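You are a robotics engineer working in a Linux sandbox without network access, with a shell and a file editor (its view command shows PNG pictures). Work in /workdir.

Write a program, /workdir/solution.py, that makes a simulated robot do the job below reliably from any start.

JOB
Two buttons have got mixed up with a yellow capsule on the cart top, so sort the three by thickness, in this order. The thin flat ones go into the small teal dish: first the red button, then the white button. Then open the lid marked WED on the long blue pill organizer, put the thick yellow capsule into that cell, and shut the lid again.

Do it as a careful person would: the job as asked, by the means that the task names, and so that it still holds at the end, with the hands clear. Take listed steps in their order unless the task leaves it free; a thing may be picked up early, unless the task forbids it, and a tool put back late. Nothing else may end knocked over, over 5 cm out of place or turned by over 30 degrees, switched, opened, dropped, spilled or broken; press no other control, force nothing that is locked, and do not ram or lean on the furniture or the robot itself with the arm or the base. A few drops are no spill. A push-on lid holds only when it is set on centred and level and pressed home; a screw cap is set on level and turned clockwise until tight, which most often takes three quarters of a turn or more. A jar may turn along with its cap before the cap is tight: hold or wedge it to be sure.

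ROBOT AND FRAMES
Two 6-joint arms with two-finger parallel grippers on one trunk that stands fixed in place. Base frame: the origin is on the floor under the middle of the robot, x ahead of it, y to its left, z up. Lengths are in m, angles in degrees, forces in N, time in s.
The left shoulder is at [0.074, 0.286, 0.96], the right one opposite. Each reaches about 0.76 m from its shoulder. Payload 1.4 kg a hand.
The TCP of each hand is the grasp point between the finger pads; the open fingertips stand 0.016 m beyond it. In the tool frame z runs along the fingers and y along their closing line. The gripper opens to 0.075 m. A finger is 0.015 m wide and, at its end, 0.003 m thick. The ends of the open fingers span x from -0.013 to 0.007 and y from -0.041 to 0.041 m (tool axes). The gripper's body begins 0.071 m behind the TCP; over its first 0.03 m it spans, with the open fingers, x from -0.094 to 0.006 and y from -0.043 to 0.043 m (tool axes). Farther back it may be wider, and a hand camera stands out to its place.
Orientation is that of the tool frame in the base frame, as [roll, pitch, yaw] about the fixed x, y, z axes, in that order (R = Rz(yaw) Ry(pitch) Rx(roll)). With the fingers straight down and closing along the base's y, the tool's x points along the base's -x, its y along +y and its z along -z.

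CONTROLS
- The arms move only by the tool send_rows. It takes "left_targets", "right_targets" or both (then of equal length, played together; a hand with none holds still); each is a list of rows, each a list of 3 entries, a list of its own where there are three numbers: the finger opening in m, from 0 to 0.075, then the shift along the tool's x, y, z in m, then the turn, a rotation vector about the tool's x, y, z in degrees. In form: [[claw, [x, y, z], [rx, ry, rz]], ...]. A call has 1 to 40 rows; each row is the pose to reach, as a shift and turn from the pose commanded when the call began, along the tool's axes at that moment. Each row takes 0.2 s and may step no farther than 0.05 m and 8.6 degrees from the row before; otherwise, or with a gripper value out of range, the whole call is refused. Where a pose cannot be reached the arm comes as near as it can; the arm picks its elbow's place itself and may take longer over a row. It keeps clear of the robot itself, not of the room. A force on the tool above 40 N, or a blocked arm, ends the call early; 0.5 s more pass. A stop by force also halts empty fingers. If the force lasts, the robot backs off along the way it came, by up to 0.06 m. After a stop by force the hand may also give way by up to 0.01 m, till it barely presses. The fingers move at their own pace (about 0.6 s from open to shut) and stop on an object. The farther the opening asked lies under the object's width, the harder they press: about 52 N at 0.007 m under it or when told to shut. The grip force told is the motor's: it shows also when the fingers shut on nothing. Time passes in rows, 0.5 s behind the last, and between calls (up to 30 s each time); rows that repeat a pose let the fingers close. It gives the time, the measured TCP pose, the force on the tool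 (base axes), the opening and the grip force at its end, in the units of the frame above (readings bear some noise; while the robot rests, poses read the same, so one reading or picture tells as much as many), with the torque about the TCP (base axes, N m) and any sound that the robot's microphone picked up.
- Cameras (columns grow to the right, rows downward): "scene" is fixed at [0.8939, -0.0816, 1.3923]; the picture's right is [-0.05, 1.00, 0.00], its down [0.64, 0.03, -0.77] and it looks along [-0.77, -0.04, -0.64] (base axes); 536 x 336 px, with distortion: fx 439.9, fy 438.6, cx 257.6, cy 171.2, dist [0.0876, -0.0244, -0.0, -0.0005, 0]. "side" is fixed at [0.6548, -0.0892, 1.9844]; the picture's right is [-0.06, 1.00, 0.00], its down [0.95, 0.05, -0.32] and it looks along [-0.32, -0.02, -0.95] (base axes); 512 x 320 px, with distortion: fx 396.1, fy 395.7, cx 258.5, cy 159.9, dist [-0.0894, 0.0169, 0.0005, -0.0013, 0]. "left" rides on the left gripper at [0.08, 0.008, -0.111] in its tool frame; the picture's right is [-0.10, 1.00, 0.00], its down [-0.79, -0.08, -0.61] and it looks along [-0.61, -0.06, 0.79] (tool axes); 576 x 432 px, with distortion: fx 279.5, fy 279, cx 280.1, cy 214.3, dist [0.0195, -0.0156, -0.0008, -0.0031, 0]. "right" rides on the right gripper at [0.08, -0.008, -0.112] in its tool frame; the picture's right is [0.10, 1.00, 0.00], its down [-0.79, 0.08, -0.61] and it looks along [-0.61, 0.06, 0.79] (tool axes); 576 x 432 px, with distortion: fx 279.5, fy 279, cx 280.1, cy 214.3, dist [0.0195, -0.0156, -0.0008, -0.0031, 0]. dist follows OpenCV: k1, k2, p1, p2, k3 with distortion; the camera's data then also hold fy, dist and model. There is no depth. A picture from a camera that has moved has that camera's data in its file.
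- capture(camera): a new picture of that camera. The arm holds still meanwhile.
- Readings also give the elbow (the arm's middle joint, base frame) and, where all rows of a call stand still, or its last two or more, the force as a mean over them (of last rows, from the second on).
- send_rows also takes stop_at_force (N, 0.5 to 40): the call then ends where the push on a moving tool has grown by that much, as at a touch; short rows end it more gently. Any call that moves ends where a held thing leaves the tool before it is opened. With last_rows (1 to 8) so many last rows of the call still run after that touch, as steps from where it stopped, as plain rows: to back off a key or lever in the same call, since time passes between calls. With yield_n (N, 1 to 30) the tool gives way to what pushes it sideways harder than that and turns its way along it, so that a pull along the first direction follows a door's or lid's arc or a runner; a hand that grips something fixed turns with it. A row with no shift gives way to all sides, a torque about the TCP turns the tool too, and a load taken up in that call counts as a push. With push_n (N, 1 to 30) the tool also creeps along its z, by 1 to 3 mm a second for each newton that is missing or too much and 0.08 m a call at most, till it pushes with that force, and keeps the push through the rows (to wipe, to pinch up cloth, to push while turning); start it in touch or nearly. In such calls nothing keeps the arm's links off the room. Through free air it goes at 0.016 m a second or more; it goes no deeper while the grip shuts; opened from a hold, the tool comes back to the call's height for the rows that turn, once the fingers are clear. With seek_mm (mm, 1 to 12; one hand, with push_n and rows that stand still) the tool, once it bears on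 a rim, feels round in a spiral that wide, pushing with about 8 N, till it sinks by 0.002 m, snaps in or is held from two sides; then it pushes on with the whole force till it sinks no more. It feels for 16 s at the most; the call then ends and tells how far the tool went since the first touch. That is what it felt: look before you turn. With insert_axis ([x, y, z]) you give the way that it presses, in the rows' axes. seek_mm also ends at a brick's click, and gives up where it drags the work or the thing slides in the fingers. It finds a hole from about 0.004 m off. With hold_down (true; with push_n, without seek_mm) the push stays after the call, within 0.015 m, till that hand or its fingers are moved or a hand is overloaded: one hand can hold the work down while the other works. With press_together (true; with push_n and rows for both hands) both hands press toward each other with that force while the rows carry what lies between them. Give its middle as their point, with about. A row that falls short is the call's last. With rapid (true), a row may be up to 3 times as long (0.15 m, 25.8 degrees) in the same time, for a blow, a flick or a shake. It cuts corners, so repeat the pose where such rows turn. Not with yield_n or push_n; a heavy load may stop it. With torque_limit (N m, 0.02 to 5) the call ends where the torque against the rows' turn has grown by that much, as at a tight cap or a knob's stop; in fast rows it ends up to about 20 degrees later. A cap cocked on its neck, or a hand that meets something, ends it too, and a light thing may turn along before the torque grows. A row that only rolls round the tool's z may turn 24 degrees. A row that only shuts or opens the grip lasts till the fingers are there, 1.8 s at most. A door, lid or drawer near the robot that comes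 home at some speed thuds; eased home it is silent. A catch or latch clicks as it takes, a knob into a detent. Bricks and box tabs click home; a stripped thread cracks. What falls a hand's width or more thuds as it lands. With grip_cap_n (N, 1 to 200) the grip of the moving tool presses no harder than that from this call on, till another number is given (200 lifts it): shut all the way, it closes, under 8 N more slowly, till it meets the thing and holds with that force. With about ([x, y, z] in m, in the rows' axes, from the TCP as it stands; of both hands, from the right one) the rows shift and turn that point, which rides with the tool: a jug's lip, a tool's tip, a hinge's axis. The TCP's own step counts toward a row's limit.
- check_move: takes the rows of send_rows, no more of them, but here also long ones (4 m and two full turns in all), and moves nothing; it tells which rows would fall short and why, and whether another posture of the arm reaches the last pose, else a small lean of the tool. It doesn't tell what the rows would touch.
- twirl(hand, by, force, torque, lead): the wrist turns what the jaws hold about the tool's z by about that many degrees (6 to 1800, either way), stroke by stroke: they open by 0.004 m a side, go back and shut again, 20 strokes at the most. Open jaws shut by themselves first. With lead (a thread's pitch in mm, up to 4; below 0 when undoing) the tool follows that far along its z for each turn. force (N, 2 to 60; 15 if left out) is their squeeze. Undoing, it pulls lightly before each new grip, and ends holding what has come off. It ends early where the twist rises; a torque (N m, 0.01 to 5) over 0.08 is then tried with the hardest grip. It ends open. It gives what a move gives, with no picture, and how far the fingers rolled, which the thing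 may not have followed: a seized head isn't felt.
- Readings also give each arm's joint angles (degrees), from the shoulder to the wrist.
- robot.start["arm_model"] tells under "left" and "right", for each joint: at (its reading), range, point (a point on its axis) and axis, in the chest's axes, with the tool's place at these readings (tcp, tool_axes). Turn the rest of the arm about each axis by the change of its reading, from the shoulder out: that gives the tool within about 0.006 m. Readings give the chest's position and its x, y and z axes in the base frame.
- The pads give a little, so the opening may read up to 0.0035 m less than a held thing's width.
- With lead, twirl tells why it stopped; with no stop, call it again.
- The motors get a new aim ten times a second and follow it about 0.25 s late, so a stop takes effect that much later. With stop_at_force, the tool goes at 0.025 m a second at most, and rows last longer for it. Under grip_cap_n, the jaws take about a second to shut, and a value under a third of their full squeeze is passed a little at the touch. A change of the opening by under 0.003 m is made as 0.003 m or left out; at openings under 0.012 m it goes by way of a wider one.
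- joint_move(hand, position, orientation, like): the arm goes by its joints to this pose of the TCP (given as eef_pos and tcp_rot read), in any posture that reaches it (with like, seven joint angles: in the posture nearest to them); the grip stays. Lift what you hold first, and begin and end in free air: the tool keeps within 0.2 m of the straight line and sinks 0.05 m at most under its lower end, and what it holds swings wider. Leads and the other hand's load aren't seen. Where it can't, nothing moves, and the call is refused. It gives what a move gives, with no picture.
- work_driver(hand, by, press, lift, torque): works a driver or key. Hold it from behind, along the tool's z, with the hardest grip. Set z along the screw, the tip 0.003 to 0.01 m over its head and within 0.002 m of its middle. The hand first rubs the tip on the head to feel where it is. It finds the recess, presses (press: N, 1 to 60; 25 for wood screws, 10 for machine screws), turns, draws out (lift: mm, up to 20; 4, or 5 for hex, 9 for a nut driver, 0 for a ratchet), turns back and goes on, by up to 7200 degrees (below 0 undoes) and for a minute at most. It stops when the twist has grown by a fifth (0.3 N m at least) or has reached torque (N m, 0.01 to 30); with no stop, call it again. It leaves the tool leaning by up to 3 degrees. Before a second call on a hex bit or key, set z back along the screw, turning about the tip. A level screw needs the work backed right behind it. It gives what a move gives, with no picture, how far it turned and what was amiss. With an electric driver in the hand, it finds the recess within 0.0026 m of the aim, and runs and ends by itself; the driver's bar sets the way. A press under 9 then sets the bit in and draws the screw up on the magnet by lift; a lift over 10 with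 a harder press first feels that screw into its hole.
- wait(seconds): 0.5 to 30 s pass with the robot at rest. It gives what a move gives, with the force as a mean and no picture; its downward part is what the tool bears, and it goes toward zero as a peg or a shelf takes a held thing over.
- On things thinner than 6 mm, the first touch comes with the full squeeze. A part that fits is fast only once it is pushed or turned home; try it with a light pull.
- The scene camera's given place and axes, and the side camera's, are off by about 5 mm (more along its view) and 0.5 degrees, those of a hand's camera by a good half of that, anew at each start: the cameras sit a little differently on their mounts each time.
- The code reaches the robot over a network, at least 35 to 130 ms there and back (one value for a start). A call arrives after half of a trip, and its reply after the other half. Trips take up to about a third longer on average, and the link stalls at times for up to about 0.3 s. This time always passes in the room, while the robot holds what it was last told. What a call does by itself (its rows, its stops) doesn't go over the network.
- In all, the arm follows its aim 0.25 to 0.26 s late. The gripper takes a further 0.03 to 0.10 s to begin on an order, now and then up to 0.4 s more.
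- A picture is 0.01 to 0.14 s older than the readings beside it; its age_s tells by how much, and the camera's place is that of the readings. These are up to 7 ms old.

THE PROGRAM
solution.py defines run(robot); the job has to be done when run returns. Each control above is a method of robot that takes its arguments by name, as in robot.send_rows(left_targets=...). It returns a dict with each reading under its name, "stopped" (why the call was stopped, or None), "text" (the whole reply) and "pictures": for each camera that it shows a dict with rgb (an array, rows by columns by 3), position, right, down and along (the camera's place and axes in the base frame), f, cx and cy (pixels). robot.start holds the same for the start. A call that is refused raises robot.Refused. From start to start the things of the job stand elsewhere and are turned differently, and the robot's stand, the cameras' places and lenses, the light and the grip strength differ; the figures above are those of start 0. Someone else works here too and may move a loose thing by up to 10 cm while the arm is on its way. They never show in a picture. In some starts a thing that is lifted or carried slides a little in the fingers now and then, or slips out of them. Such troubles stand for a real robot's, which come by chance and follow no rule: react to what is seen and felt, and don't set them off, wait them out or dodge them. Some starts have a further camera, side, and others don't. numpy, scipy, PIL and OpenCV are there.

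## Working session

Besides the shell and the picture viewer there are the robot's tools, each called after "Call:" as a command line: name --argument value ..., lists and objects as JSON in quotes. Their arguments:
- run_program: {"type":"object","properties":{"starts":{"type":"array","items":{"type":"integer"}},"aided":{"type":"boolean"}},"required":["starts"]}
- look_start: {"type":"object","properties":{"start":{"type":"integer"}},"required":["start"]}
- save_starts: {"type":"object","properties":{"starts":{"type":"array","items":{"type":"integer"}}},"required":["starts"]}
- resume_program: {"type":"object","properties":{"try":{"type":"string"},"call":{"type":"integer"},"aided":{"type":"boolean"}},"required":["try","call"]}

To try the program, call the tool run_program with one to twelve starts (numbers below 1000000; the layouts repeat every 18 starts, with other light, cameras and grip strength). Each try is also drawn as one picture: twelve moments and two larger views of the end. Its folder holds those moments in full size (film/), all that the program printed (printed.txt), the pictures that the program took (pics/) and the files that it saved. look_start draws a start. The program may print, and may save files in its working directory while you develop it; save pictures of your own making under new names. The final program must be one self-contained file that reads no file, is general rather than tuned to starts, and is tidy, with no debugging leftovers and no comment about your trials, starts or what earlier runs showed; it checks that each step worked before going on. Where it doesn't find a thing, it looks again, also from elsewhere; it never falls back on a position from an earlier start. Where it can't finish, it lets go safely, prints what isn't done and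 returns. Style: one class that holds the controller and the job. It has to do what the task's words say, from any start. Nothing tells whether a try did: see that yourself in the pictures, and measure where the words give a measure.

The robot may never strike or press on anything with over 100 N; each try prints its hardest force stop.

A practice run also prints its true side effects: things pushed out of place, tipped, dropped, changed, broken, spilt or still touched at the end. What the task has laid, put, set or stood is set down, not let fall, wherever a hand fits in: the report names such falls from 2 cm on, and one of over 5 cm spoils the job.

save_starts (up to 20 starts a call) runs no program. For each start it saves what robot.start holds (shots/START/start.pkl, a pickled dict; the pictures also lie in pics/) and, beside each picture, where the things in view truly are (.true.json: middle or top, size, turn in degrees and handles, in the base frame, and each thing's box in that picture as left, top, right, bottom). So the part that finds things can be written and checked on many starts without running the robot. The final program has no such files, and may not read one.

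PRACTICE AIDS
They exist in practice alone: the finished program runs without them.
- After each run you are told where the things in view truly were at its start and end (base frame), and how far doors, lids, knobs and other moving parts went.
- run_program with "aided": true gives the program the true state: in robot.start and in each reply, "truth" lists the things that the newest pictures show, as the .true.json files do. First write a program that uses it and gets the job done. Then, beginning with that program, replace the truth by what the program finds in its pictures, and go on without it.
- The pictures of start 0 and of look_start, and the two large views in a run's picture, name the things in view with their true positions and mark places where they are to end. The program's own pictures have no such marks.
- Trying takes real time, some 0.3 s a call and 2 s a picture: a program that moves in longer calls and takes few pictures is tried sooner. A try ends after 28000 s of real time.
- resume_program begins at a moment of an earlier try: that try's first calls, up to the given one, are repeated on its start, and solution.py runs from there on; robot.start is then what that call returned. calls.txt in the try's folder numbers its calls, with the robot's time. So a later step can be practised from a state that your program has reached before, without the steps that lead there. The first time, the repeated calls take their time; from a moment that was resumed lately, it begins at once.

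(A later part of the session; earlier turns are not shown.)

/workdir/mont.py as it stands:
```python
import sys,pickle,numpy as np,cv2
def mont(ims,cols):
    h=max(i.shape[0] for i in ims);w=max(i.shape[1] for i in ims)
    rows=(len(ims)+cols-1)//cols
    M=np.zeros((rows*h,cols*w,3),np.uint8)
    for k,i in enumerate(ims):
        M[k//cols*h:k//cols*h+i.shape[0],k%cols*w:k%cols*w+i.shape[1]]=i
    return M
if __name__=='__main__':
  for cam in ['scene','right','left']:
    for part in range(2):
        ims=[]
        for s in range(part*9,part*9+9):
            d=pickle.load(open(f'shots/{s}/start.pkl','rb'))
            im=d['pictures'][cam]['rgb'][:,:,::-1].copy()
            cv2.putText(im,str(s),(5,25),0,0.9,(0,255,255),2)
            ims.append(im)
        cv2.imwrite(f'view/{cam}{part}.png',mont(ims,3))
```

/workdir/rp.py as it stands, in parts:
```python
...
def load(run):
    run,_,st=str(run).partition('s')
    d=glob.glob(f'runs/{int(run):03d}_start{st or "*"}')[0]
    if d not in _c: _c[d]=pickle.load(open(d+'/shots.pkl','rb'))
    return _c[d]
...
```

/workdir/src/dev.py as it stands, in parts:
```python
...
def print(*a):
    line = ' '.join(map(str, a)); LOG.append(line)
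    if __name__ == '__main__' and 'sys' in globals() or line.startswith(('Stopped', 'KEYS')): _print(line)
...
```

```bash
cd /workdir && grep -l "thursday'\|tuesday'\|friday'" runs/0[234]*/log.txt runs/0[234]*/printed.txt 2>/dev/null; grep -h "thursday'\|tuesday'\|friday'" runs/03[3-9]*/log.txt runs/04*/log.txt | sed 's/.*lid/lid/' | sort | uniq -c | head; grep -H "the arm was blocked;" runs/0[34]*/log.txt | cut -c1-120; python3 - <<'EOF'
import pickle, numpy as np
np.set_printoptions(precision=1, suppress=True, linewidth=200)
exec(open('rp.py').read().split("if __name__")[0])
for r in ('44s23','44s32','44s20'):
    S,shots,M=load(r)
    for m in M[-2:]: print(r, m[0], m[1], 'aim', m[2], 'q', m[3])
print(np.array(S['arm_model']['left']['range']).T)
EOF
python3 m.py 2>&1 | head -3; head -c 1200 m.py
```

```text
runs/024_start1/log.txt
runs/044_start23/log.txt:   #185 |  stopped in row 31 (left hand): the arm was blocked; the commanded pose is now the me
runs/044_start32/log.txt:   #208 |  stopped in row 37 (left hand): the arm was blocked; the commanded pose is now the me
44s23 184 left aim [30.9 39.  68.5 55.1 97.  27.2] q [30.9 39.8 69.2 54.6 97.1 27.1]
44s23 187 left aim [ 12.1 -12.4 118.2  58.   88.3  -4.1] q [ 12.1 -12.4 118.2  58.   88.4  -4. ]
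44s32 207 left aim [ 44.5  58.2  37.6  65.6 104.8  42.2] q [ 44.4  57.2  38.6  65.1 104.7  42.4]
44s32 210 left aim [10.4 54.5 22.8 76.2 87.6  7.2] q [10.4 53.9 22.4 76.4 87.6  7.2]
44s20 211 left aim [34.4 47.9 52.8 64.1 98.6 33.1] q [34.3 48.3 54.1 63.3 98.5 32.9]
44s20 212 left aim [  8.7 -16.3 121.   63.7  87.9  -4.9] q [  8.6 -15.8 120.7  63.3  88.1  -4.9]
[[-148.  -88.    0.    2.  -88.    2. -118.]
 [ 173.  118.    0.  175.   88.  178.  118.]]
Traceback (most recent call last):
  File "/workdir/m.py", line 4, in <module>
    out,cols,sc=sys.argv[1],int(sys.argv[2]),float(sys.argv[3])
import sys,cv2,glob,os
from mont import mont
# usage: m.py out cols scale files...
out,cols,sc=sys.argv[1],int(sys.argv[2]),float(sys.argv[3])
ims=[]
for f in sys.argv[4:]:
    crop=None
    if ':' in f: f,c=f.split(':'); crop=list(map(int,c.split(',')))
    im=cv2.imread(f)
    if crop: im=im[crop[1]:crop[3],crop[0]:crop[2]]
    im=cv2.resize(im,None,fx=sc,fy=sc,interpolation=cv2.INTER_CUBIC if sc>1 else cv2.INTER_AREA)
    g=float(os.environ.get('G',1))
    if g!=1: im=(255*(im/255.)**g).astype('uint8')
    cv2.putText(im,os.path.basename(f)[:-4],(4,16),0,0.55,(0,255,255),1)
    ims.append(im)
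cv2.imwrite(out,mont(ims,cols))
```

```bash
cd /workdir && tail -n 5 runs/044_start32/log.txt | cut -c1-330; tail -n 5 runs/044_start32/calls.txt; tail -n 5 runs/044_start23/calls.txt;  python3 m.py view/a.png 2 0.9 $(ls runs/044_start32/film/*.png | tail -2) $(ls runs/044_start23/film/*.png | tail -2)
```

```text
#207 t=479.1 left tip to [466.9 -54.9  79.2] miss [-1.2 -0.7 -1.9] 0.4deg F [-5.8, 5.7, -2.0] 
   #208 |  stopped in row 37 (left hand): the arm was blocked; the commanded pose is now the measured 
   #210 | ['the left forearm leant on something, up to 7 N']  
#210 relax left F [-4.7, 0.3, -0.8] org [([0.475, -0.023, 0.812], -92.0, 0)] lid [-0.0] 
#210 t=489.0 left tip to [260. 280. 150.] miss [325.8 -75.8  27.3] 14.5deg F [-4.7, 0.3, -0.8] NOT OK
206 476.1 s send_rows
207 479.1 s send_rows
208 487.1 s send_rows
209 488.2 s wait
210 489.0 s joint_move
183 417.4 s send_rows
184 420.2 s send_rows
185 426.9 s send_rows
186 428.0 s wait
187 428.8 s joint_move
```

View /workdir/view/a.png

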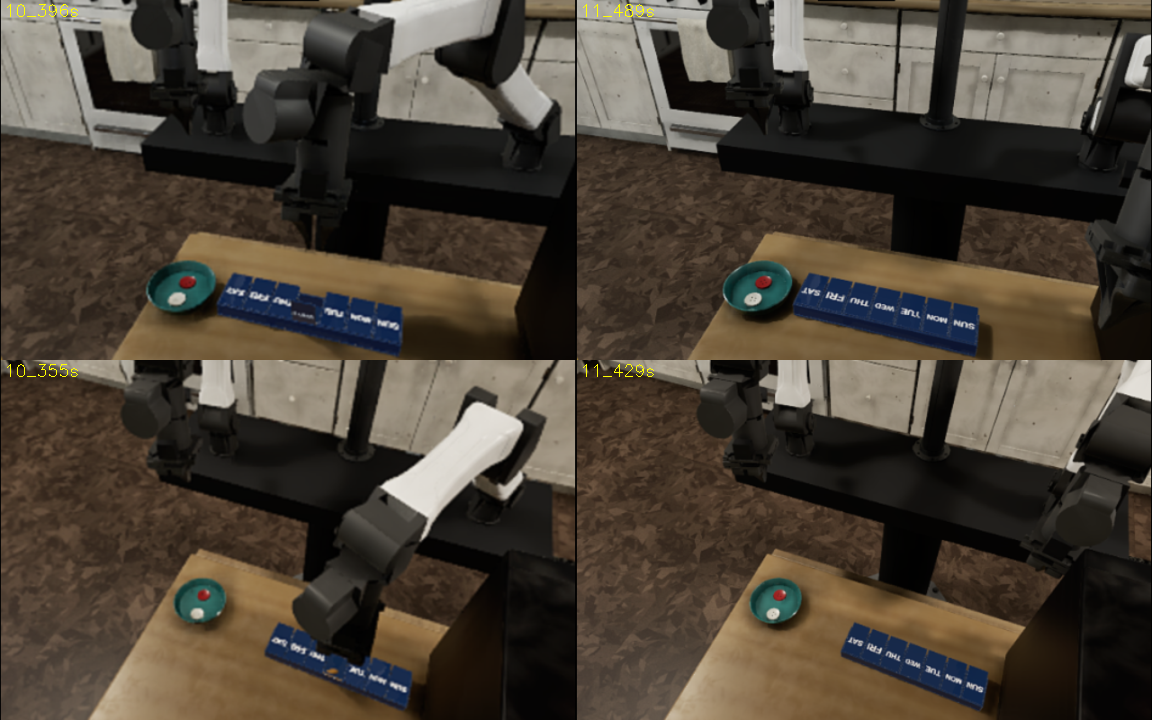

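```bash
cd /workdir && wc -l src/*.py && cat src/e_job.py
```

```text
  265 src/a_head.py
   35 src/a_init.py
  342 src/b_vision.py
  152 src/c_motion.py
  123 src/d_plan.py
  124 src/dev.py
  413 src/e_job.py
    4 src/z_tail.py
 1458 total

    # ---- Looking about ----

    def park(self, hand):
        if not self.arms[hand].parked:
            side = SIDE[hand]
            self.travel(hand, tip_pose(np.array([0.26, side * 0.28, self.top + 0.15]), hand_axes(-side * 15, 14)), 0.12)
            self.arms[hand].parked = True

    def use(self, hand):
        """Let one hand work, with the other out of its way and its own camera calibrated."""
        self.park(OTHER[hand])
        self.hand, self.arms[hand].parked = hand, False
        for ahead in (0.01, 0.03, -0.09):
            if not self.arms[hand].calibrated and ORGANIZER in self.things:
                if hand not in self.aligned:
                    self.look_down(self.on_organizer([-0.05, 0, 0]))
                self.grip(hand, OPEN)
                self.look_down(self.on_organizer([ahead, -0.06 * (hand == "right"), 0]), 0.07, 25)

    def look_down(self, spot, height=0.12, lean=10):
        """Look at the cart top from over a spot, as nearly as the working hand may go there."""
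        hand = self.hand
        y = min(spot[1], 0.11 if hand == "right" else max(self.free_to - 0.12, 0.0))
        point = np.array([max(spot[0] - 0.02, 0.33), max(y, -0.11) if hand == "left" else y, self.top + height])
        view = self.choose(hand, [
            SimpleNamespace(gap=self.arms[hand].gap, pose=tip_pose(point, hand_axes(heading, lean + more)),
                            cost=0.3 * more + 0.1 * abs(heading))
            for heading, more in product((0, -20 * SIDE[hand]), range(0, 41, 5))], spare=5)
        if view:
            self.travel(hand, view.pose, 0.07)
        return self.look(hand)

    def search(self, name):
        """Look for a thing where it last was, then all over the cart top."""
        middle = self.things.get(ORGANIZER, [0.47, 0.0])[:2]
        spots = [self.things[name]] if name in self.things else []
        spots += [np.add(middle, step) for step in
                  ((-0.06, -0.1), (-0.06, 0.07), (0.05, -0.12), (-0.09, -0.22), (0.06, 0.04), (-0.12, -0.02))]
        if not any(name in self.look_down(spot).found for spot in spots):
            raise RuntimeError(f"the {name} is nowhere to be seen")

    def survey(self):
        pictures = self.robot.start["pictures"]
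        for _ in range(2):
            self.measure_top(self.make_view("scene", pictures["scene"]))
        self.measure(self.make_view("scene", pictures["scene"]), ())
        self.use("right")
        for name in (ORGANIZER, DISH):
            if name not in self.things:
                self.search(name)

    # ---- Picking and placing ----

    def holds(self, name):
        """Whether the fingers are closed on a thing. The grip on the capsule may be too light to be felt."""
        gap, force = self.reading[self.hand + "_finger_gap"], self.reading[self.hand + "_grasp_force"]
        return 0.005 < gap < 0.0115 if name == CAPSULE else 0.015 < gap < 0.029 and force > 1.3

    def squeeze(self, name):
        """Close the fingers on a small thing. Shutting them would crush the capsule, so they are
        sent only a little under its width, anew till they come to rest with a light grip."""
        if name != CAPSULE:
            self.grip(self.hand, 0.0, 25.0)
            return
        for attempt in range(8):
            gap = 2 * CAPSULE_RADII[1] - 0.0014 - 0.00007 * attempt
            self.grip(self.hand, gap + 0.006 + 0.0006 * (attempt % 3))
            self.grip(self.hand, gap, 7.0, rows=8)
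            if self.holds(name) and self.reading[self.hand + "_grasp_force"] > (0.55 if attempt else 1.0):
                return

    def touch_down(self, pose):
        """Lower the fingertips till they bear lightly on what lies under this pose."""
        depth, height = 0.003, np.inf
        for _ in range(3):
            if not self.glide(self.hand, [shifted(pose, -depth * UP)], 0.03, touching=True):
                return
            before, height = height, self.pose(self.hand)[0][2] - pose[0][2] - 0.005 * abs(pose[1][2, 0])
            if height < 0.001:
                return
            if before - height < 0.0005:
                break
            depth += height
        self.relax(self.hand)

    def pick_up(self, name, plan_goal):
        """One attempt to take a small thing, if possible with a hand that also reaches its goal.
        Gives the grasp if the thing is held."""
        self.search(name)
        grasps = [grasp for hand in HANDS if (grasp := self.plan_grasp(hand, name))]
        if not grasps:
            raise RuntimeError(f"the {name} can't be reached")
        planned = self.things[name].copy()
        grasp = max(grasps, key=lambda g: g.merit + 3 * (g.hand == self.hand) + 15 * bool(plan_goal(g))
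                    - 150 * max(-SIDE[g.hand] * planned[1] - 0.12, 0))
        hand = grasp.hand
        self.tried.append(grasp)
        self.use(hand)

        def over(height):
            place = self.things[name]
            return tip_pose(np.r_[place[:2], self.floor_under(name, place) + height], grasp.pose[1])

        self.grip(hand, grasp.gap)
        self.travel(hand, over(0.045))
        for height in (0.02, 0.01):
            found = self.look(hand, SMALL if height > 0.01 else [name]).found
            turned = abs((self.things[name][2] - planned[2] + 90) % 180 - 90) * (name == CAPSULE)
            if name not in found or self.moved(name, planned) > 0.012 or turned > 20:
                return None
            self.settle(hand, over(height), 0.003 if height > 0.01 else 0.001)
        self.touch_down(over(0.0))
        self.squeeze(name)
        if self.holds(name):
            self.glide(hand, [tip_pose(self.tip(hand) * [1, 1, 0] + (self.top + CARRY) * UP, grasp.pose[1])], 0.05)
        if self.holds(name) and not self.left_behind(name):
            del self.things[name]
            self.tried.clear()
            return grasp
        self.release(grasp.gap)
        return None

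    def left_behind(self, name):
        place = self.things[name]
        return name in self.look(self.hand, [name]).found and self.moved(name, place) < 0.015

    def release(self, gap):
        self.grip(self.hand, gap)
        self.glide(self.hand, [shifted(self.pose(self.hand), 0.04 * UP)], 0.05)

    def carry(self, name, *poses):
        """Take the held thing low over the cart top through these poses. Tells whether it is still held."""
        for pose in poses:
            if self.holds(name):
                self.travel(self.hand, pose, CARRY)
        return self.holds(name)

    def set_down(self, name, goal):
        self.settle(self.hand, shifted(goal.pose, 0.012 * UP), 0.002)
        self.touch_down(goal.pose)
        self.things[name] = np.r_[self.tip(self.hand)[:2], goal.heading]
        self.release(goal.gap)

    def set_aside(self, name, grasp):
        goal = self.plan_aside(grasp)
        if not goal:
            raise RuntimeError(f"there is no room for the {name}")
        if self.carry(name, shifted(goal.pose, CARRY * UP)):
            self.set_down(name, goal)

    def move(self, name, plan_goal, put, arrived):
        """Take a small thing to its goal till it is seen there. A hand that doesn't reach
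        the goal leaves the thing for the other hand."""
        for _ in range(8):
            grasp = self.pick_up(name, plan_goal)
            if grasp:
                (put if plan_goal(grasp) else self.set_aside)(name, grasp)
                if arrived(name):
                    return
        raise RuntimeError(f"the {name} couldn't be moved")

    # ---- The buttons ----

    def put_in_dish(self, name, grasp):
        """Set the held button down in the dish, going round the organizer's end."""
        x, y, _ = self.in_organizer(self.tip(self.hand))
        if y > -BODY[1]:
            self.carry(name, tip_pose(self.on_organizer([x, -BODY[1] - 0.025, CARRY]), grasp.pose[1]))
        for _ in range(5):
            goal, planned = self.plan_dish(grasp), self.things[DISH].copy()
            if not goal:
                return self.set_aside(name, grasp)
            if not self.carry(name, shifted(goal.pose, (CARRY - DISH_FLOOR) * UP)):
                return
            if DISH not in self.look(self.hand, [other for other in (RED, WHITE) if other != name]).found:
                self.look("scene", ())
                continue
            shift = (self.things[DISH] - planned) * [1, 1, 0]
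            if np.linalg.norm(shift) < 0.012:
                goal.pose = shifted(goal.pose, shift)
                return self.set_down(name, goal)
        self.set_aside(name, grasp)

    def seen_in_dish(self, name):
        self.search(name)
        return self.in_dish(self.things[name])

    def sort_button(self, name):
        self.move(name, self.plan_dish, self.put_in_dish, self.seen_in_dish)

    # ---- The lid ----

    def at_cell(self, point, plan, tip=TIP):
        """The planned way to hold the tool, with its tip at a point reckoned from the cell."""
        return tip_pose(self.on_organizer(np.add(point, [0, self.cell_y, 0])),
                        turn("z", self.things[ORGANIZER][2]) @ plan.axes, tip)

    def look_at_lid(self):
        """Look at the organizer from above, for the WED lid's place and angle."""
        for ahead in (0.0, -0.04, 0.03):
            view = self.look_down(self.on_organizer([ahead, self.cell_y, 0]))
            if ORGANIZER in view.found and view.anchored and self.read_labels(view):
                return self.measure_lid(view)
            self.look("scene", ())
        raise RuntimeError("the WED lid is nowhere to be seen")

    def hold_organizer(self):
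        """Bear on a shut lid with the right hand, for the organizer is light and loose."""
        point = [-0.012, -0.078, LID_TOP]
        plan = self.plan_at_cell("right", point, 0.0, [
            (heading, lean, 0, 0.1 * abs(heading - 75) + 0.3 * abs(lean - 34))
            for heading, lean in product(range(55, 96, 5), (26, 30, 34, 38))], spare=12)
        if not plan:
            raise RuntimeError("the organizer can't be held")
        self.arms["right"].parked = False
        self.grip("right", 0.0, 20.0)
        planned = self.things[ORGANIZER]
        self.travel("right", self.at_cell(point + 0.035 * UP, plan), 0.07)
        if not self.organizer_stays(planned):
            return False
        self.settle("right", self.at_cell(point + 0.012 * UP, plan), 0.002)
        self.glide("right", [self.at_cell(point + 0.003 * UP, plan)], 0.02, touching=True)
        return (self.bear("right", -8 * UP) and self.bear("right", -16 * UP)
                and self.send("right", [self.arms["right"].aim] * 3, push_n=12.0, hold_down=True)
                and self.organizer_stays(planned))

    def organizer_stays(self, place):
        found = self.look("left", ()).found
        return ORGANIZER in found and np.all(np.abs(self.things[ORGANIZER] - place) < [0.01, 0.01, 5])

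    def undo_catch(self, plan, offset):
        """With the jaws slanting, one finger gets under the lid's lip and the other onto the next
        lid, which is thus kept shut. Squeezing step by step lifts the lip till the catch gives."""
        y = offset - 0.02
        self.grip("left", plan.gap)
        self.settle("left", self.at_cell([-0.058, y, 0.037], plan), 0.003)
        self.settle("left", self.at_cell([-0.049, y, 0.027], plan), 0.001)
        self.glide("left", [self.at_cell([-0.0265, y, 0.027], plan)], 0.02, touching=True)
        self.grip("left", 0.02)
        self.glide("left", [self.at_cell([-0.0275, y, 0.016], plan)], 0.02, touching=True)
        self.bear("left", -11 * UP)
        height, force = self.pose("left")[0][2], 0.0
        for gap in (0.0165, 0.013, 0.0095, 0.006, 0.0025):
            calm = self.grip("left", gap, 55.0, rows=4) and self.pose("left")[0][2] < height + 0.008
            before, force = force, self.reading["left_grasp_force"]
            if not calm or force < before - 2.5:
                break
        self.next_lid_lifted |= not calm
        self.grip("left", 0.02)
        self.relax("left")
        self.grip("left", plan.gap)
        self.glide("left", [self.at_cell([-0.05, y, 0.033], plan), self.at_cell([-0.065, y, 0.045], plan)], 0.04)

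    def swing_lid(self, plan):
        """Raise the lid on the lower finger. A finger that stays behind tells that the catch still holds."""
        self.grip("left", 0.04)
        self.look("left", ())
        finger = TIP + [0, self.arms["left"].gap / 2, 0]
        before, under = (self.at_cell([x, -0.005, 0.016], plan, finger) for x in (-0.049, -0.031))
        arc = [self.at_cell(lid_point(0.0545, angle) - [0, 0.004, 0], plan, finger) for angle in range(10, 107, 16)]
        self.settle("left", before, 0.002)
        self.glide("left", [under], 0.03, touching=True)
        self.glide("left", arc[:2], 0.03, touching=True)
        if arc[1][0][2] - self.pose("left")[0][2] > 0.01:
            self.glide("left", [under, before], 0.03, touching=True)
            self.glide("left", [self.at_cell([-0.065, -0.02, 0.045], plan)], 0.04)
            return False
        self.glide("left", arc[2:], 0.04, touching=True)
        self.glide("left", [self.at_cell([-0.065, 0, 0.09], plan, finger)], 0.05)
        self.lid_angle = 104.0
        return True

    def plan_catch(self):
        plan = self.plan_at_cell("left", [-0.0245, -0.024, 0.025], 0.026, [
            (heading, lean, -69, abs(heading + 3) + abs(lean - 65))
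            for heading, lean in product((-13, -8, -3, 2, 7), (59, 62, 65))], (ORGANIZER, CAPSULE))
        if not plan:
            raise RuntimeError("the lid can't be reached")
        return plan

    def lid_is_free(self, name):
        """Whether a thing is seen to lie out of the way of the hand that undoes the catch."""
        self.search(name)
        plan = self.plan_catch()
        others = [other for other in self.things if other != name]
        return min(self.clearance(self.at_cell([x, -0.024, 0.025], plan), plan.gap, others)
                   for x in (-0.046, -0.0245)) > 0.008

    def open_lid(self):
        self.use("left")
        self.look_at_lid()
        if not self.lid_is_free(CAPSULE):
            self.move(CAPSULE, self.plan_aside, self.set_aside, self.lid_is_free)
            self.use("left")
        pinched = False
        for offset in (0.0, -0.003, 0.003, -0.005, 0.005):
            plan = self.plan_catch()
            self.grip("left", plan.gap)
            self.travel("left", self.at_cell([-0.095, -0.078, 0.11], plan), 0.06)
            self.look("left")
            self.glide("left", [self.at_cell([-0.075, -0.055, 0.065], plan)])
            if self.hold_organizer() and not (pinched and self.swing_lid(plan)):
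                self.undo_catch(plan, offset)
                self.swing_lid(plan)
                pinched = True
            self.relax("right")
            self.glide("right", [shifted(self.pose("right"), 0.05 * UP)], 0.05)
            self.use("left")
            self.look_at_lid()
            if self.lid_angle > 90:
                return
            if self.lid_angle > 0:
                self.lower_lid()
                self.look_at_lid()
        raise RuntimeError("the lid doesn't open")

    def plan_push(self, point):
        plan = self.plan_at_cell(self.hand, point, 0.0,
                                 [(0, lean, 0, 0.3 * abs(lean - 18)) for lean in range(10, 51, 2)], spare=15, tip=HEEL)
        if not plan:
            raise RuntimeError("the lid can't be reached")
        return plan

    def lower_lid(self):
        """Push the lid down from behind with shut fingers."""
        hand, behind = self.hand, np.array([0.07, 0.0, 0.066])
        plan = self.plan_push(behind + 0.045 * UP)
        self.grip(hand, 0.0, 20.0)
        self.travel(hand, self.at_cell(behind + 0.045 * UP, plan, HEEL), 0.11)
        self.settle(hand, self.at_cell(behind + 0.03 * UP, plan, HEEL), 0.004)
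        way = [behind] + [lid_point(0.043, angle) + 0.003 * UP for angle in (90, 70, 50, 30, 14)]
        self.glide(hand, [self.at_cell(point, plan, HEEL) for point in way], 0.04, touching=True)
        self.lid_angle = 0.0

    def press_lid(self, y, most):
        """Press a lid home, over the organizer's base so as not to tip it, till its catch clicks.
        Gives the force that this took."""
        hand, way = self.hand, turn("z", self.things[ORGANIZER][2]) @ [0.12, 0, -1]
        plan = self.plan_push([-0.018, y, 0.048])
        self.grip(hand, 0.0, 20.0)
        self.settle(hand, self.at_cell([-0.018, y, 0.048], plan, HEEL), 0.0015)
        self.glide(hand, [self.at_cell([-0.018, y, 0.028], plan, HEEL)], 0.02, touching=True)
        for force in (5, 9, 13, 17, 21, 26, 31, 36):
            self.bear(hand, force * way, briefly=force > 20)
            if self.clicked or force > most:
                break
        self.bear(hand, 3 * way)
        self.glide(hand, [shifted(self.pose(hand), 0.05 * UP)], 0.04)
        return force

    def shut_lid(self):
        """Shut the WED lid, and press on the next one too if the jaws may have lifted it."""
        self.clicked = False
        for _ in range(6):
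            self.look_at_lid()
            if self.lid_angle > 0:
                self.lower_lid()
                continue
            force = self.press_lid(0.0, np.inf)
            if self.clicked:
                if self.next_lid_lifted:
                    self.clicked = False
                    self.press_lid(-CELL_PITCH, force)
                return
        raise RuntimeError("the lid doesn't click shut")

    # ---- The capsule ----

    def put_in_cell(self, name, grasp):
        """Bring the held capsule over the cell from the front and let it go inside."""
        hand, plan = self.hand, self.plan_cell(grasp)
        if not self.carry(name, self.at_cell([-0.065, 0, CARRY], plan)):
            return
        for point, within in (([-0.002, 0, CARRY], 0.002), ([-0.002, 0, 0.033], 0.0008)):
            self.look(hand, ())
            self.settle(hand, self.at_cell(point, plan), within)
        self.glide(hand, [self.at_cell([-0.002, 0, 0.013], plan)], 0.02, touching=True)
        self.release(max(self.reading[hand + "_finger_gap"] + 0.005, 0.014))

    def seen_in_cell(self, name):
        return any(self.cell_is_filled(self.look_down(self.on_organizer([ahead, self.cell_y, 0])))
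                   for ahead in (0.0, 0.04, -0.03))

    def fill_cell(self):
        self.move(CAPSULE, self.plan_cell, self.put_in_cell, self.seen_in_cell)

    # ---- The job ----

    def let_go(self):
        """Set down what the working hand still holds, and take both hands away."""
        hand = self.hand
        if hand and (self.holds(RED) or self.holds(CAPSULE)):
            self.touch_down(tip_pose(np.r_[self.tip(hand)[:2], self.top], self.pose(hand)[1]))
            self.release(self.reading[hand + "_finger_gap"] + 0.01)
        for hand in HANDS:
            self.park(hand)

    def work(self):
        steps = [("find the things", self.survey),
                 ("put the red button into the dish", lambda: self.sort_button(RED)),
                 ("put the white button into the dish", lambda: self.sort_button(WHITE)),
                 ("open the WED lid", self.open_lid),
                 ("put the capsule into the WED cell", self.fill_cell),
                 ("shut the WED lid", self.shut_lid)]
        try:
            while steps:
                steps[0][1]()
                del steps[0]
        except (RuntimeError, self.robot.Refused) as trouble:
            print(f"Stopped, as {trouble}. Not done: {', '.join(words for words, _ in steps)}.")
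        with suppress(self.robot.Refused):
            self.let_go()
```

```bash
cd /workdir && cat src/a_head.py src/a_init.py src/c_motion.py
```

```text
"""Put two buttons into a dish and a capsule into the WED cell of a pill organizer.

The arms' readings are off by millimetres and degrees, so every picture is used twice: the
outlines of the known shapes tell where the things are, and also where the camera truly is.
Lengths are in metres and angles in degrees.
"""
from contextlib import suppress
from functools import lru_cache
from itertools import product
from types import SimpleNamespace

import cv2
import numpy as np
from scipy import ndimage
from scipy.optimize import least_squares
from scipy.spatial.transform import Rotation

HANDS = ("left", "right")
SIDE, OTHER = {"left": 1, "right": -1}, {"left": "right", "right": "left"}
RED, WHITE, CAPSULE, DISH, ORGANIZER = "red button", "white button", "capsule", "dish", "organizer"
SMALL = (RED, WHITE, CAPSULE)
DAYS = ("SUN", "MON", "TUE", "WED", "THU", "FRI", "SAT")
UP = np.array([0.0, 0.0, 1.0])

# The organizer's frame: origin under its middle, x toward the hinges, y along the row of cells.
BODY = np.array([0.025, 0.126, 0.024])
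CELL_PITCH, CELL_FLOOR = 0.0357, 0.004
LID_LENGTH, LID_WIDTH, LID_TOP = 0.0613, 0.034, 0.0256
HINGE_X, HINGE_Z = 0.0255, 0.025
BUTTON_RADIUS, BUTTON_HEIGHT = 0.0126, 0.003
CAPSULE_RADII = np.array([0.012, 0.005, 0.005])
DISH_RADIUS, DISH_FOOT, DISH_HEIGHT, DISH_FLOOR = 0.0502, 0.034, 0.0202, 0.006

# A finger's sections: place along the tool's z, its two edges in x, and its thickness.
FINGER = ((0.016, -0.0057, 0.0052, 0.0026), (-0.006, -0.028, 0.0037, 0.0079),
          (-0.024, -0.045, 0.005, 0.013), (-0.054, -0.075, 0.006, 0.023), (-0.071, -0.094, 0.006, 0.023))
FINGER_END = FINGER[0][0]
TIP = np.array([0.0, 0.0, FINGER_END])
HEEL = TIP + [FINGER[0][2], 0.0, 0.0]
OPEN, CARRY = 0.075, 0.04
JOINT_LAG = np.array([0.1, 0.55, 0.4, 0.2, 0.2, 0.2])
ELBOW, LEAST_BEND, MOST_LEAD = 2, 30.0, 8.3
JOINT_STIFFNESS = np.array([1.4, 1.4, 1.4, 0.35, 0.2, 0.2])


def turn(axis, degrees):
    return Rotation.from_euler(axis, degrees, degrees=True).as_matrix()


def from_vector(degrees):
    return cv2.Rodrigues(np.radians(np.asarray(degrees, float)))[0]


def to_vector(matrix):
    return Rotation.from_matrix(matrix).as_rotvec(degrees=True)


def hand_axes(yaw, lean, roll=0.0):
    """Tool axes with the fingers leant from straight down toward a heading, then rolled."""
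    return turn("z", yaw) @ turn("y", 180 - lean) @ turn("z", roll)


def between(start, end, step, swing, least=1):
    """Poses after one pose up to another, in steps of at most this length and this turn."""
    shift, spin = end[0] - start[0], to_vector(end[1] @ start[1].T)
    count = max(int(max(np.linalg.norm(shift) / step, np.linalg.norm(spin) / swing)) + 1, least)
    return [(start[0] + shift * k / count, from_vector(spin * k / count) @ start[1]) for k in range(1, count + 1)]


def box(xs, ys, zs):
    return np.array(list(product(xs, ys, zs)), float)


def ring(radius, height, count=32):
    angle = np.arange(count) * 2 * np.pi / count
    return np.c_[radius * np.cos(angle), radius * np.sin(angle), np.full(count, height)]


def ellipsoid(radii):
    slices = [ring(np.sin(a), np.cos(a), 20) for a in np.linspace(0.05, np.pi - 0.05, 15)]
    return np.concatenate(slices)[:, ::-1] * radii


SOLIDS = {
    RED: np.r_[ring(BUTTON_RADIUS, 0), ring(BUTTON_RADIUS, BUTTON_HEIGHT)],
    WHITE: np.r_[ring(BUTTON_RADIUS, 0), ring(BUTTON_RADIUS, BUTTON_HEIGHT)],
    CAPSULE: ellipsoid(CAPSULE_RADII) + CAPSULE_RADII[2] * UP,
    DISH: np.r_[ring(DISH_FOOT, 0, 48), ring(DISH_RADIUS, DISH_HEIGHT, 48)],
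}
LINES = [np.ones((1, 27), np.uint8), np.ones((27, 1), np.uint8), np.eye(21, dtype=np.uint8),
         np.eye(21, dtype=np.uint8)[::-1].copy()]


def organizer_solids(cell_y, lid_angle):
    """The body, the shut lids on either side of a cell, and that cell's lid."""
    front, end = HINGE_X - LID_LENGTH, 3 * CELL_PITCH + LID_WIDTH / 2
    lid = box((-LID_LENGTH, 0), (cell_y - LID_WIDTH / 2, cell_y + LID_WIDTH / 2),
              (BODY[2] - HINGE_Z, LID_TOP - HINGE_Z))
    solids = [box((-BODY[0], BODY[0]), (-BODY[1], BODY[1]), (0, BODY[2])),
              lid @ turn("y", lid_angle).T + [HINGE_X, 0, HINGE_Z]]
    for side in (-1, 1):
        solids.append(box((front, HINGE_X), (cell_y + side * LID_WIDTH / 2, side * end),
                          (BODY[2], LID_TOP)))
    return solids


def lid_point(radius, angle):
    """A point of the cell's lid, this far from the hinge."""
    return [HINGE_X, 0, HINGE_Z] + turn("y", angle) @ [-radius, 0, 0]


def finger_solids(gap, sections):
    return [np.concatenate([box((far, near), (side * gap / 2, side * (gap / 2 + thick)), (z,))
                            for z, far, near, thick in sections]) for side in (-1, 1)]


@lru_cache
def hand_points(gap):
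    """Points that outline the gripper, its camera and the wrist, in the tool's frame."""
    sections = np.array(FINGER)[::-1]
    points = []
    for z in np.arange(FINGER_END, sections[0, 0], -0.005):
        far, near, thick = (np.interp(z, sections[:, 0], sections[:, k]) for k in (1, 2, 3))
        points.append(box(np.linspace(far, near, 4), np.outer((-1, 1), (gap / 2, gap / 2 + thick)).ravel(), (z,)))
    points.append(box(np.linspace(-0.094, 0.02, 7), np.linspace(-0.048, 0.048, 7), (-0.071, -0.088, -0.105)))
    points.append(box((0.055, 0.08, 0.105), np.linspace(-0.028, 0.028, 4), np.linspace(-0.098, -0.145, 4)))
    points += [ring(radius, z, 12) for radius, z in ((0.04, -0.13), (0.04, -0.16), (0.06, -0.2))]
    return np.concatenate(points)


def tip_pose(point, axes, tip=TIP):
    """The pose that brings a point of the tool, by default between the fingertips, to a place."""
    return point - axes @ tip, axes


def shifted(pose, shift):
    return pose[0] + shift, pose[1]


def box_distance(points, low, high):
    beyond = np.maximum(low - points, points - high)
    return np.linalg.norm(np.maximum(beyond, 0), axis=1) + np.minimum(beyond.max(1), 0)


def silhouette(solid, position, axes):
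    local = (solid - position) @ axes
    flat = local[:, :2] / np.maximum(local[:, 2:], 0.01)
    return flat[cv2.convexHull(flat.astype(np.float32), returnPoints=False).ravel()]


def outline_error(rays, solids, position, axes):
    """Signed distance of image points, at unit focal length, from the solids' joint outline."""
    error = np.full(len(rays), np.inf)
    for solid in solids:
        hull = silhouette(solid, position, axes)
        edge = np.roll(hull, -1, 0) - hull
        normal = np.c_[edge[:, 1], -edge[:, 0]] / np.linalg.norm(edge, axis=1)[:, None]
        error = np.minimum(error, (rays @ normal.T - (normal * hull).sum(1)).max(1))
    return error


def soften(error, scale):
    """Residuals whose squares add up to a Cauchy loss."""
    return np.sign(error) * scale * np.sqrt(np.log1p((error / scale) ** 2))


def trace(mask, score, backdrop, reach=2.5):
    """Subpixel points on the rim of a mask, where a trusted backdrop lies outside of it."""
    contours = cv2.findContours(mask.astype(np.uint8), cv2.RETR_EXTERNAL, cv2.CHAIN_APPROX_NONE)[0]
    if not contours:
        return np.zeros((0, 2))
    rim = np.concatenate(contours).reshape(-1, 2)
    smooth = cv2.GaussianBlur(mask.astype(np.float32), (0, 0), 1.5)
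    normal = -np.c_[cv2.Sobel(smooth, -1, 1, 0)[rim[:, 1], rim[:, 0]],
                    cv2.Sobel(smooth, -1, 0, 1)[rim[:, 1], rim[:, 0]]]
    normal /= np.linalg.norm(normal, axis=1)[:, None] + 1e-9
    steps = np.linspace(-reach, reach + 1, 15)
    across = rim[:, None] + normal[:, None] * steps[:, None]
    value = ndimage.map_coordinates(score, [across[..., 1], across[..., 0]], order=1, mode="nearest")
    inside, outside = value[:, :2].mean(1), value[:, -2:].mean(1)
    share = np.clip((value - outside[:, None]) / (inside - outside + 1e-9)[:, None], 0, 1)
    offset = steps[0] + ((share[:, 1:] + share[:, :-1]) / 2 * np.diff(steps)).sum(1)
    beyond = rim + normal * (reach + 1.5)
    trusted = ndimage.map_coordinates(backdrop.astype(np.uint8), beyond.T[::-1], order=0) > 0
    return (rim + normal * offset[:, None])[trusted & (inside > outside) & normal.any(1)]


def to_rays(view, pixels):
    if len(pixels) == 0:
        return np.zeros((0, 2))
    pixels = np.array(pixels, float).reshape(-1, 1, 2)
    return cv2.undistortPoints(pixels, view.matrix, view.dist).reshape(-1, 2)


def evidence(view, rim, mask):
    """Rays through the rim of a thing, and a few through its inside."""
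    inside = np.argwhere(ndimage.binary_erosion(mask))[:, ::-1]
    return to_rays(view, rim), to_rays(view, inside[::len(inside) // 40 + 1])


def misfit(view, seen, solids, position, axes):
    """Pixels by which a rim lies off the solids' outline, and by which an inside lies beyond it."""
    error = outline_error(np.concatenate(seen), solids, position, axes) * view.focal
    return error[:len(seen[0])], np.maximum(error[len(seen[0]):], 0)


def to_pixels(view, points):
    """Where points of the room show in a view; far outside it if they can't be seen."""
    local = (np.asarray(points, float) - view.position) @ view.axes
    x, y = np.moveaxis(local[..., :2] / np.maximum(local[..., 2:], 1e-3), -1, 0)
    k1, k2, p1, p2, k3 = view.dist
    r2 = x * x + y * y
    gain = 1 + r2 * (k1 + r2 * (k2 + r2 * k3))
    bent = np.stack([x * gain + 2 * p1 * x * y + p2 * (r2 + 2 * x * x),
                     y * gain + 2 * p2 * x * y + p1 * (r2 + 2 * y * y)], -1)
    pixels = bent * np.diag(view.matrix)[:2] + view.matrix[:2, 2]
    return np.where((r2 < 2.5)[..., None], pixels, -1e4)


def on_level(view, rays, height):
    """Where rays meet a level plane; very far off if they pass above it."""
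    way = np.c_[rays, np.ones(len(rays))] @ view.axes.T
    return view.position + way * ((height - view.position[2]) / np.minimum(way[:, 2:], -1e-4))


def sample(view, image, points):
    """An image's values at a two-dimensional array of points of the room."""
    pixels = to_pixels(view, points).astype(np.float32)
    return cv2.remap(image.astype(np.float32), pixels[..., 0], pixels[..., 1], cv2.INTER_LINEAR)


def grid(xs, ys, height):
    return np.stack(np.broadcast_arrays(xs[:, None], ys[None, :], height), -1)


def lettering(word):
    """A word in bold capitals, as large as a lid's label at two pixels a millimetre."""
    canvas = cv2.putText(np.zeros((80, 200), np.uint8), word, (10, 60), cv2.FONT_HERSHEY_SIMPLEX, 2, 255, 8)
    left, upper, width, height = cv2.boundingRect(canvas)
    letters = cv2.resize(canvas[upper:upper + height, left:left + width], (54, 20), interpolation=cv2.INTER_AREA)
    return cv2.GaussianBlur(np.pad(letters, 2).astype(np.float32), (0, 0), 1)


def colours(rgb):
    """Masks of the colours that matter, and for each thing a score that is high on it."""
    red, green, blue = np.moveaxis(rgb, -1, 0)
    r, g, b = np.moveaxis(cv2.GaussianBlur(rgb, (0, 0), 0.8), -1, 0)
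    total = r + g + b + 15
    masks = {
        "wood": ((r - b) / total > 0.05) & (r > 20) & (g > 0.5 * r) & (g < 1.05 * r) & (g > b),
        "bluish": (b - g) / total > -0.012,
        ORGANIZER: ((b - r) / total > 0.08) & ((b - g) / total > 0.06),
        DISH: ((g - r) / total > 0.07) & ((b - g) / total < 0.05) & (b > 0.65 * g),
        RED: ((r - g) / total > 0.24) & ((g - b) / total < 0.1),
    }
    near_wood = masks["wood"] & (cv2.blur(masks[ORGANIZER].astype(np.float32), (121, 121)) > 0.001)
    warmth = np.median(((r + g) / 2 / (b + 1))[near_wood]) if near_wood.any() else 2.0
    scores = {
        ORGANIZER: blue - red,
        DISH: green + blue - 2 * red,
        RED: red - 2 * green + blue,
        WHITE: rgb.min(2) - 0.8 / warmth * rgb.max(2),
        CAPSULE: (red + green) / 2 - 0.75 * warmth * blue,
    }
    return masks, scores

class PillSorter:
    """The controller and the job."""

    def __init__(self, robot):
        self.robot = robot
        self.reading = dict(robot.start)
        self.arms = {hand: self.make_arm(hand) for hand in HANDS}
        self.error = {camera: np.zeros(6) for camera in robot.start["pictures"]}
        self.aligned = set()
        self.top = self.reading["chest position"][2] - 0.15
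        self.things = {}
        self.cell_y, self.lid_angle = 0.0, 0.0
        self.free_to = -np.inf
        self.hand, self.stopped = None, ""
        self.clicked = self.next_lid_lifted = False
        self.tried = []

    def make_arm(self, hand):
        model, picture = self.reading["arm_model"][hand], self.reading["pictures"][hand]
        joints = [k for k, axis in enumerate(model["axis"]) if any(axis)]
        chest, chest_axes = np.array(self.reading["chest position"]), np.array(self.reading["chest axes"])
        position, tool = self.read_pose(hand)
        place = tool.T @ (picture["position"] - position)
        axes = tool.T @ np.array([picture["right"], picture["down"], picture["along"]]).T
        return SimpleNamespace(
            joints=joints, angles=np.array(model["at"])[joints], limits=np.array(model["range"])[joints],
            points=np.array(model["point"])[joints] @ chest_axes + chest,
            axes=np.array(model["axis"])[joints] @ chest_axes, tcp=position, tool=tool,
            camera_given=place, camera_place=place, camera_axes=Rotation.from_matrix(axes).as_matrix(),
            calibrated=False, parked=False, gap=min(self.reading[hand + "_finger_gap"], OPEN), aim=(position, tool),
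            lead=np.array([-JOINT_LAG, JOINT_LAG]), rising=np.zeros(len(joints), int))

    def read_pose(self, hand):
        return np.array(self.reading[hand + "_eef_pos"]), turn("xyz", self.reading[hand + "_tcp_rot"])

    # ---- Moving ----

    def forward(self, hand, angles):
        """The tool's pose as it would be read at these joint angles, and its Jacobian."""
        arm = self.arms[hand]
        spin, shift, points, axes = np.eye(3), np.zeros(3), [], []
        for point, axis, change in zip(arm.points, arm.axes, angles - arm.angles):
            points.append(spin @ point + shift)
            axes.append(spin @ axis)
            step = from_vector(axis * change)
            shift, spin = shift + spin @ (point - step @ point), spin @ step
        position = spin @ arm.tcp + shift
        return position, spin @ arm.tool, np.c_[np.cross(axes, position - np.array(points)), axes].T

    def inverse(self, hand, pose, angles):
        """Joint angles within the limits that come nearest to a pose, its position first."""
        low, high = (self.arms[hand].limits + [1.5, -1.5]).T
        weight = np.repeat([1.0, 0.1], 3)
        for _ in range(40):
            position, tool, jacobian = self.forward(hand, angles)
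            miss = weight * np.r_[pose[0] - position, cv2.Rodrigues(pose[1] @ tool.T)[0].ravel()]
            jacobian = weight[:, None] * jacobian
            for _ in range(2):
                step = np.degrees(np.linalg.solve(jacobian.T @ jacobian + 1e-5 * np.eye(6), jacobian.T @ miss))
                jacobian = jacobian * ~((angles <= low) & (step < 0) | (angles >= high) & (step > 0))
            angles = np.clip(angles + step / max(1.0, np.abs(step).max() / 15), low, high)
            if np.abs(step).max() < 0.005:
                break
        return angles

    def joint_angles(self, hand):
        angles = np.array(self.reading[hand + "_joint angles"])[self.arms[hand].joints]
        return self.inverse(hand, self.read_pose(hand), angles)

    def pose(self, hand):
        """Where the tool truly is, as far as the pictures have told."""
        position, tool = self.read_pose(hand)
        return position + self.error[hand][:3] / 1000, from_vector(self.error[hand][3:]) @ tool

    def as_read(self, hand, pose):
        return pose[0] - self.error[hand][:3] / 1000, from_vector(-self.error[hand][3:]) @ pose[1]

    def note(self, reply):
        self.reading.update(reply)
        self.clicked |= "click" in str(reply.get("heard"))
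        return reply

    def send(self, hand, aims, **options):
        """Command a hand through these poses. Tells whether it went all the way."""
        arm = self.arms[hand]
        for first in range(0, len(aims), 40):
            batch, (position, tool) = aims[first:first + 40], arm.aim
            rows = [[arm.gap, (tool.T @ (p - position)).tolist(), to_vector(tool.T @ r).tolist()] for p, r in batch]
            reply = self.note(self.robot.send_rows(**{hand + "_targets": rows}, **options))
            self.stopped = reply["stopped"] or ""
            if self.stopped or "out of reach" in reply["text"]:
                self.note(self.robot.wait(seconds=0.5))
                self.relax(hand)
                if self.stopped:
                    self.arms[OTHER[hand]].aim = self.read_pose(OTHER[hand])
                return False
            arm.aim = batch[-1]
        return True

    def relax(self, hand):
        """Command a hand to be where it is. It then presses no more, and its command is known."""
        self.arms[hand].aim = self.read_pose(hand)
        with suppress(self.robot.Refused):
            self.note(self.robot.joint_move(
                hand=hand, position=self.reading[hand + "_eef_pos"], orientation=self.reading[hand + "_tcp_rot"],
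                like=self.reading[hand + "_joint angles"]))

    def glide(self, hand, poses, speed=0.1, touching=False):
        """Move along straight lines through true poses. Each joint is led by as much as it
        trails in its direction, which is learnt anew from every move through free air.
        A move that is stopped by a thing stirring in the fingers is taken up again."""
        arm = self.arms[hand]
        here, way = self.read_pose(hand), [self.joint_angles(hand)]
        for goal in (self.as_read(hand, pose) for pose in poses):
            for pose in between(here, goal, 0.2 * speed, 6.0):
                angles = self.inverse(hand, pose, way[-1])
                way += list(np.linspace(way[-1], angles, int(np.abs(angles - way[-1])[:4].max() / 4) + 2)[1:])
            here = goal
        aims = [arm.aim]
        for before, angles in zip(way, way[1:]):
            arm.rising = np.where(np.abs(angles - before) > 0.1, angles > before, arm.rising)
            led = np.clip(angles + np.choose(arm.rising, arm.lead), *(arm.limits + [0.5, -0.5]).T)
            aims += between(aims[-1], self.forward(hand, led)[:2], 0.045, 8.0)
        last = aims.pop()
        aims += [between(aims[-1], last, 1.0, 360.0, 4)[2]] + [last] * 4
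        for _ in range(4):
            if self.send(hand, aims[1:]):
                break
            if touching or "held thing" not in self.stopped:
                return False
            nearest = np.argmin([np.linalg.norm(aim[0] - arm.aim[0]) for aim in aims[:-1]])
            aims = [arm.aim] + between(arm.aim, aims[nearest], 0.02, 6.0) + aims[nearest + 1:]
        else:
            return False
        if not touching:
            lead = np.clip(led - self.joint_angles(hand), -2.5, 2.5)
            arm.lead[arm.rising, np.arange(6)] = lead
            arm.lead[1 - arm.rising, np.arange(6)] = np.where(
                arm.rising, np.minimum(arm.lead[0], lead), np.maximum(arm.lead[1], lead))
        return True

    def settle(self, hand, pose, within=0.0008, speed=0.05):
        """Bring the tool onto a true pose in free air."""
        for _ in range(4):
            if not self.glide(hand, [pose], speed):
                return False
            if np.linalg.norm(self.pose(hand)[0] - pose[0]) < within:
                return True
        return np.linalg.norm(self.pose(hand)[0] - pose[0]) < within + 0.003

    def grip(self, hand, gap, force=200.0, rows=3):
        arm = self.arms[hand]
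        arm.gap = gap
        return self.send(hand, [arm.aim] * rows, grip_cap_n=force)

    def look(self, camera, names=SMALL):
        view = self.make_view(camera, self.robot.capture(camera=camera)["pictures"][camera])
        if camera in HANDS and not self.arms[camera].calibrated:
            self.calibrate_camera(view)
            view.position, view.axes = self.camera_pose(view, view.error)
        return self.measure(view, names)

    def tip(self, hand, tip=TIP):
        position, tool = self.pose(hand)
        return position + tool @ tip

    def on_organizer(self, point):
        """Points of the organizer's frame in the room."""
        x, y, yaw = self.things[ORGANIZER]
        return point @ turn("z", yaw).T + [x, y, self.top]

    def in_organizer(self, point):
        return (point - self.on_organizer(np.zeros(3))) @ turn("z", self.things[ORGANIZER][2])

    def bear(self, hand, force, briefly=False):
        """Press on what the tool touches, by leading each soft joint as this force needs.
        A long lead is taken back within the call, or the arm would count as blocked."""
        arm = self.arms[hand]
        angles = self.joint_angles(hand)
        torque = self.forward(hand, angles)[2][:3].T @ force
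        lead = np.choose(torque > 0, arm.lead) * np.tanh(np.abs(torque) / 0.2) + torque / JOINT_STIFFNESS
        if not briefly:
            lead /= max(np.abs(lead).max() / MOST_LEAD, 1.0)
        pose = self.forward(hand, np.clip(angles + lead, *(arm.limits + [0.5, -0.5]).T))[:2]
        aims = between(arm.aim, pose, 0.004, 2.0) + [pose]
        return self.send(hand, aims + briefly * ([pose] + between(pose, arm.aim, 0.01, 4.0)))
```

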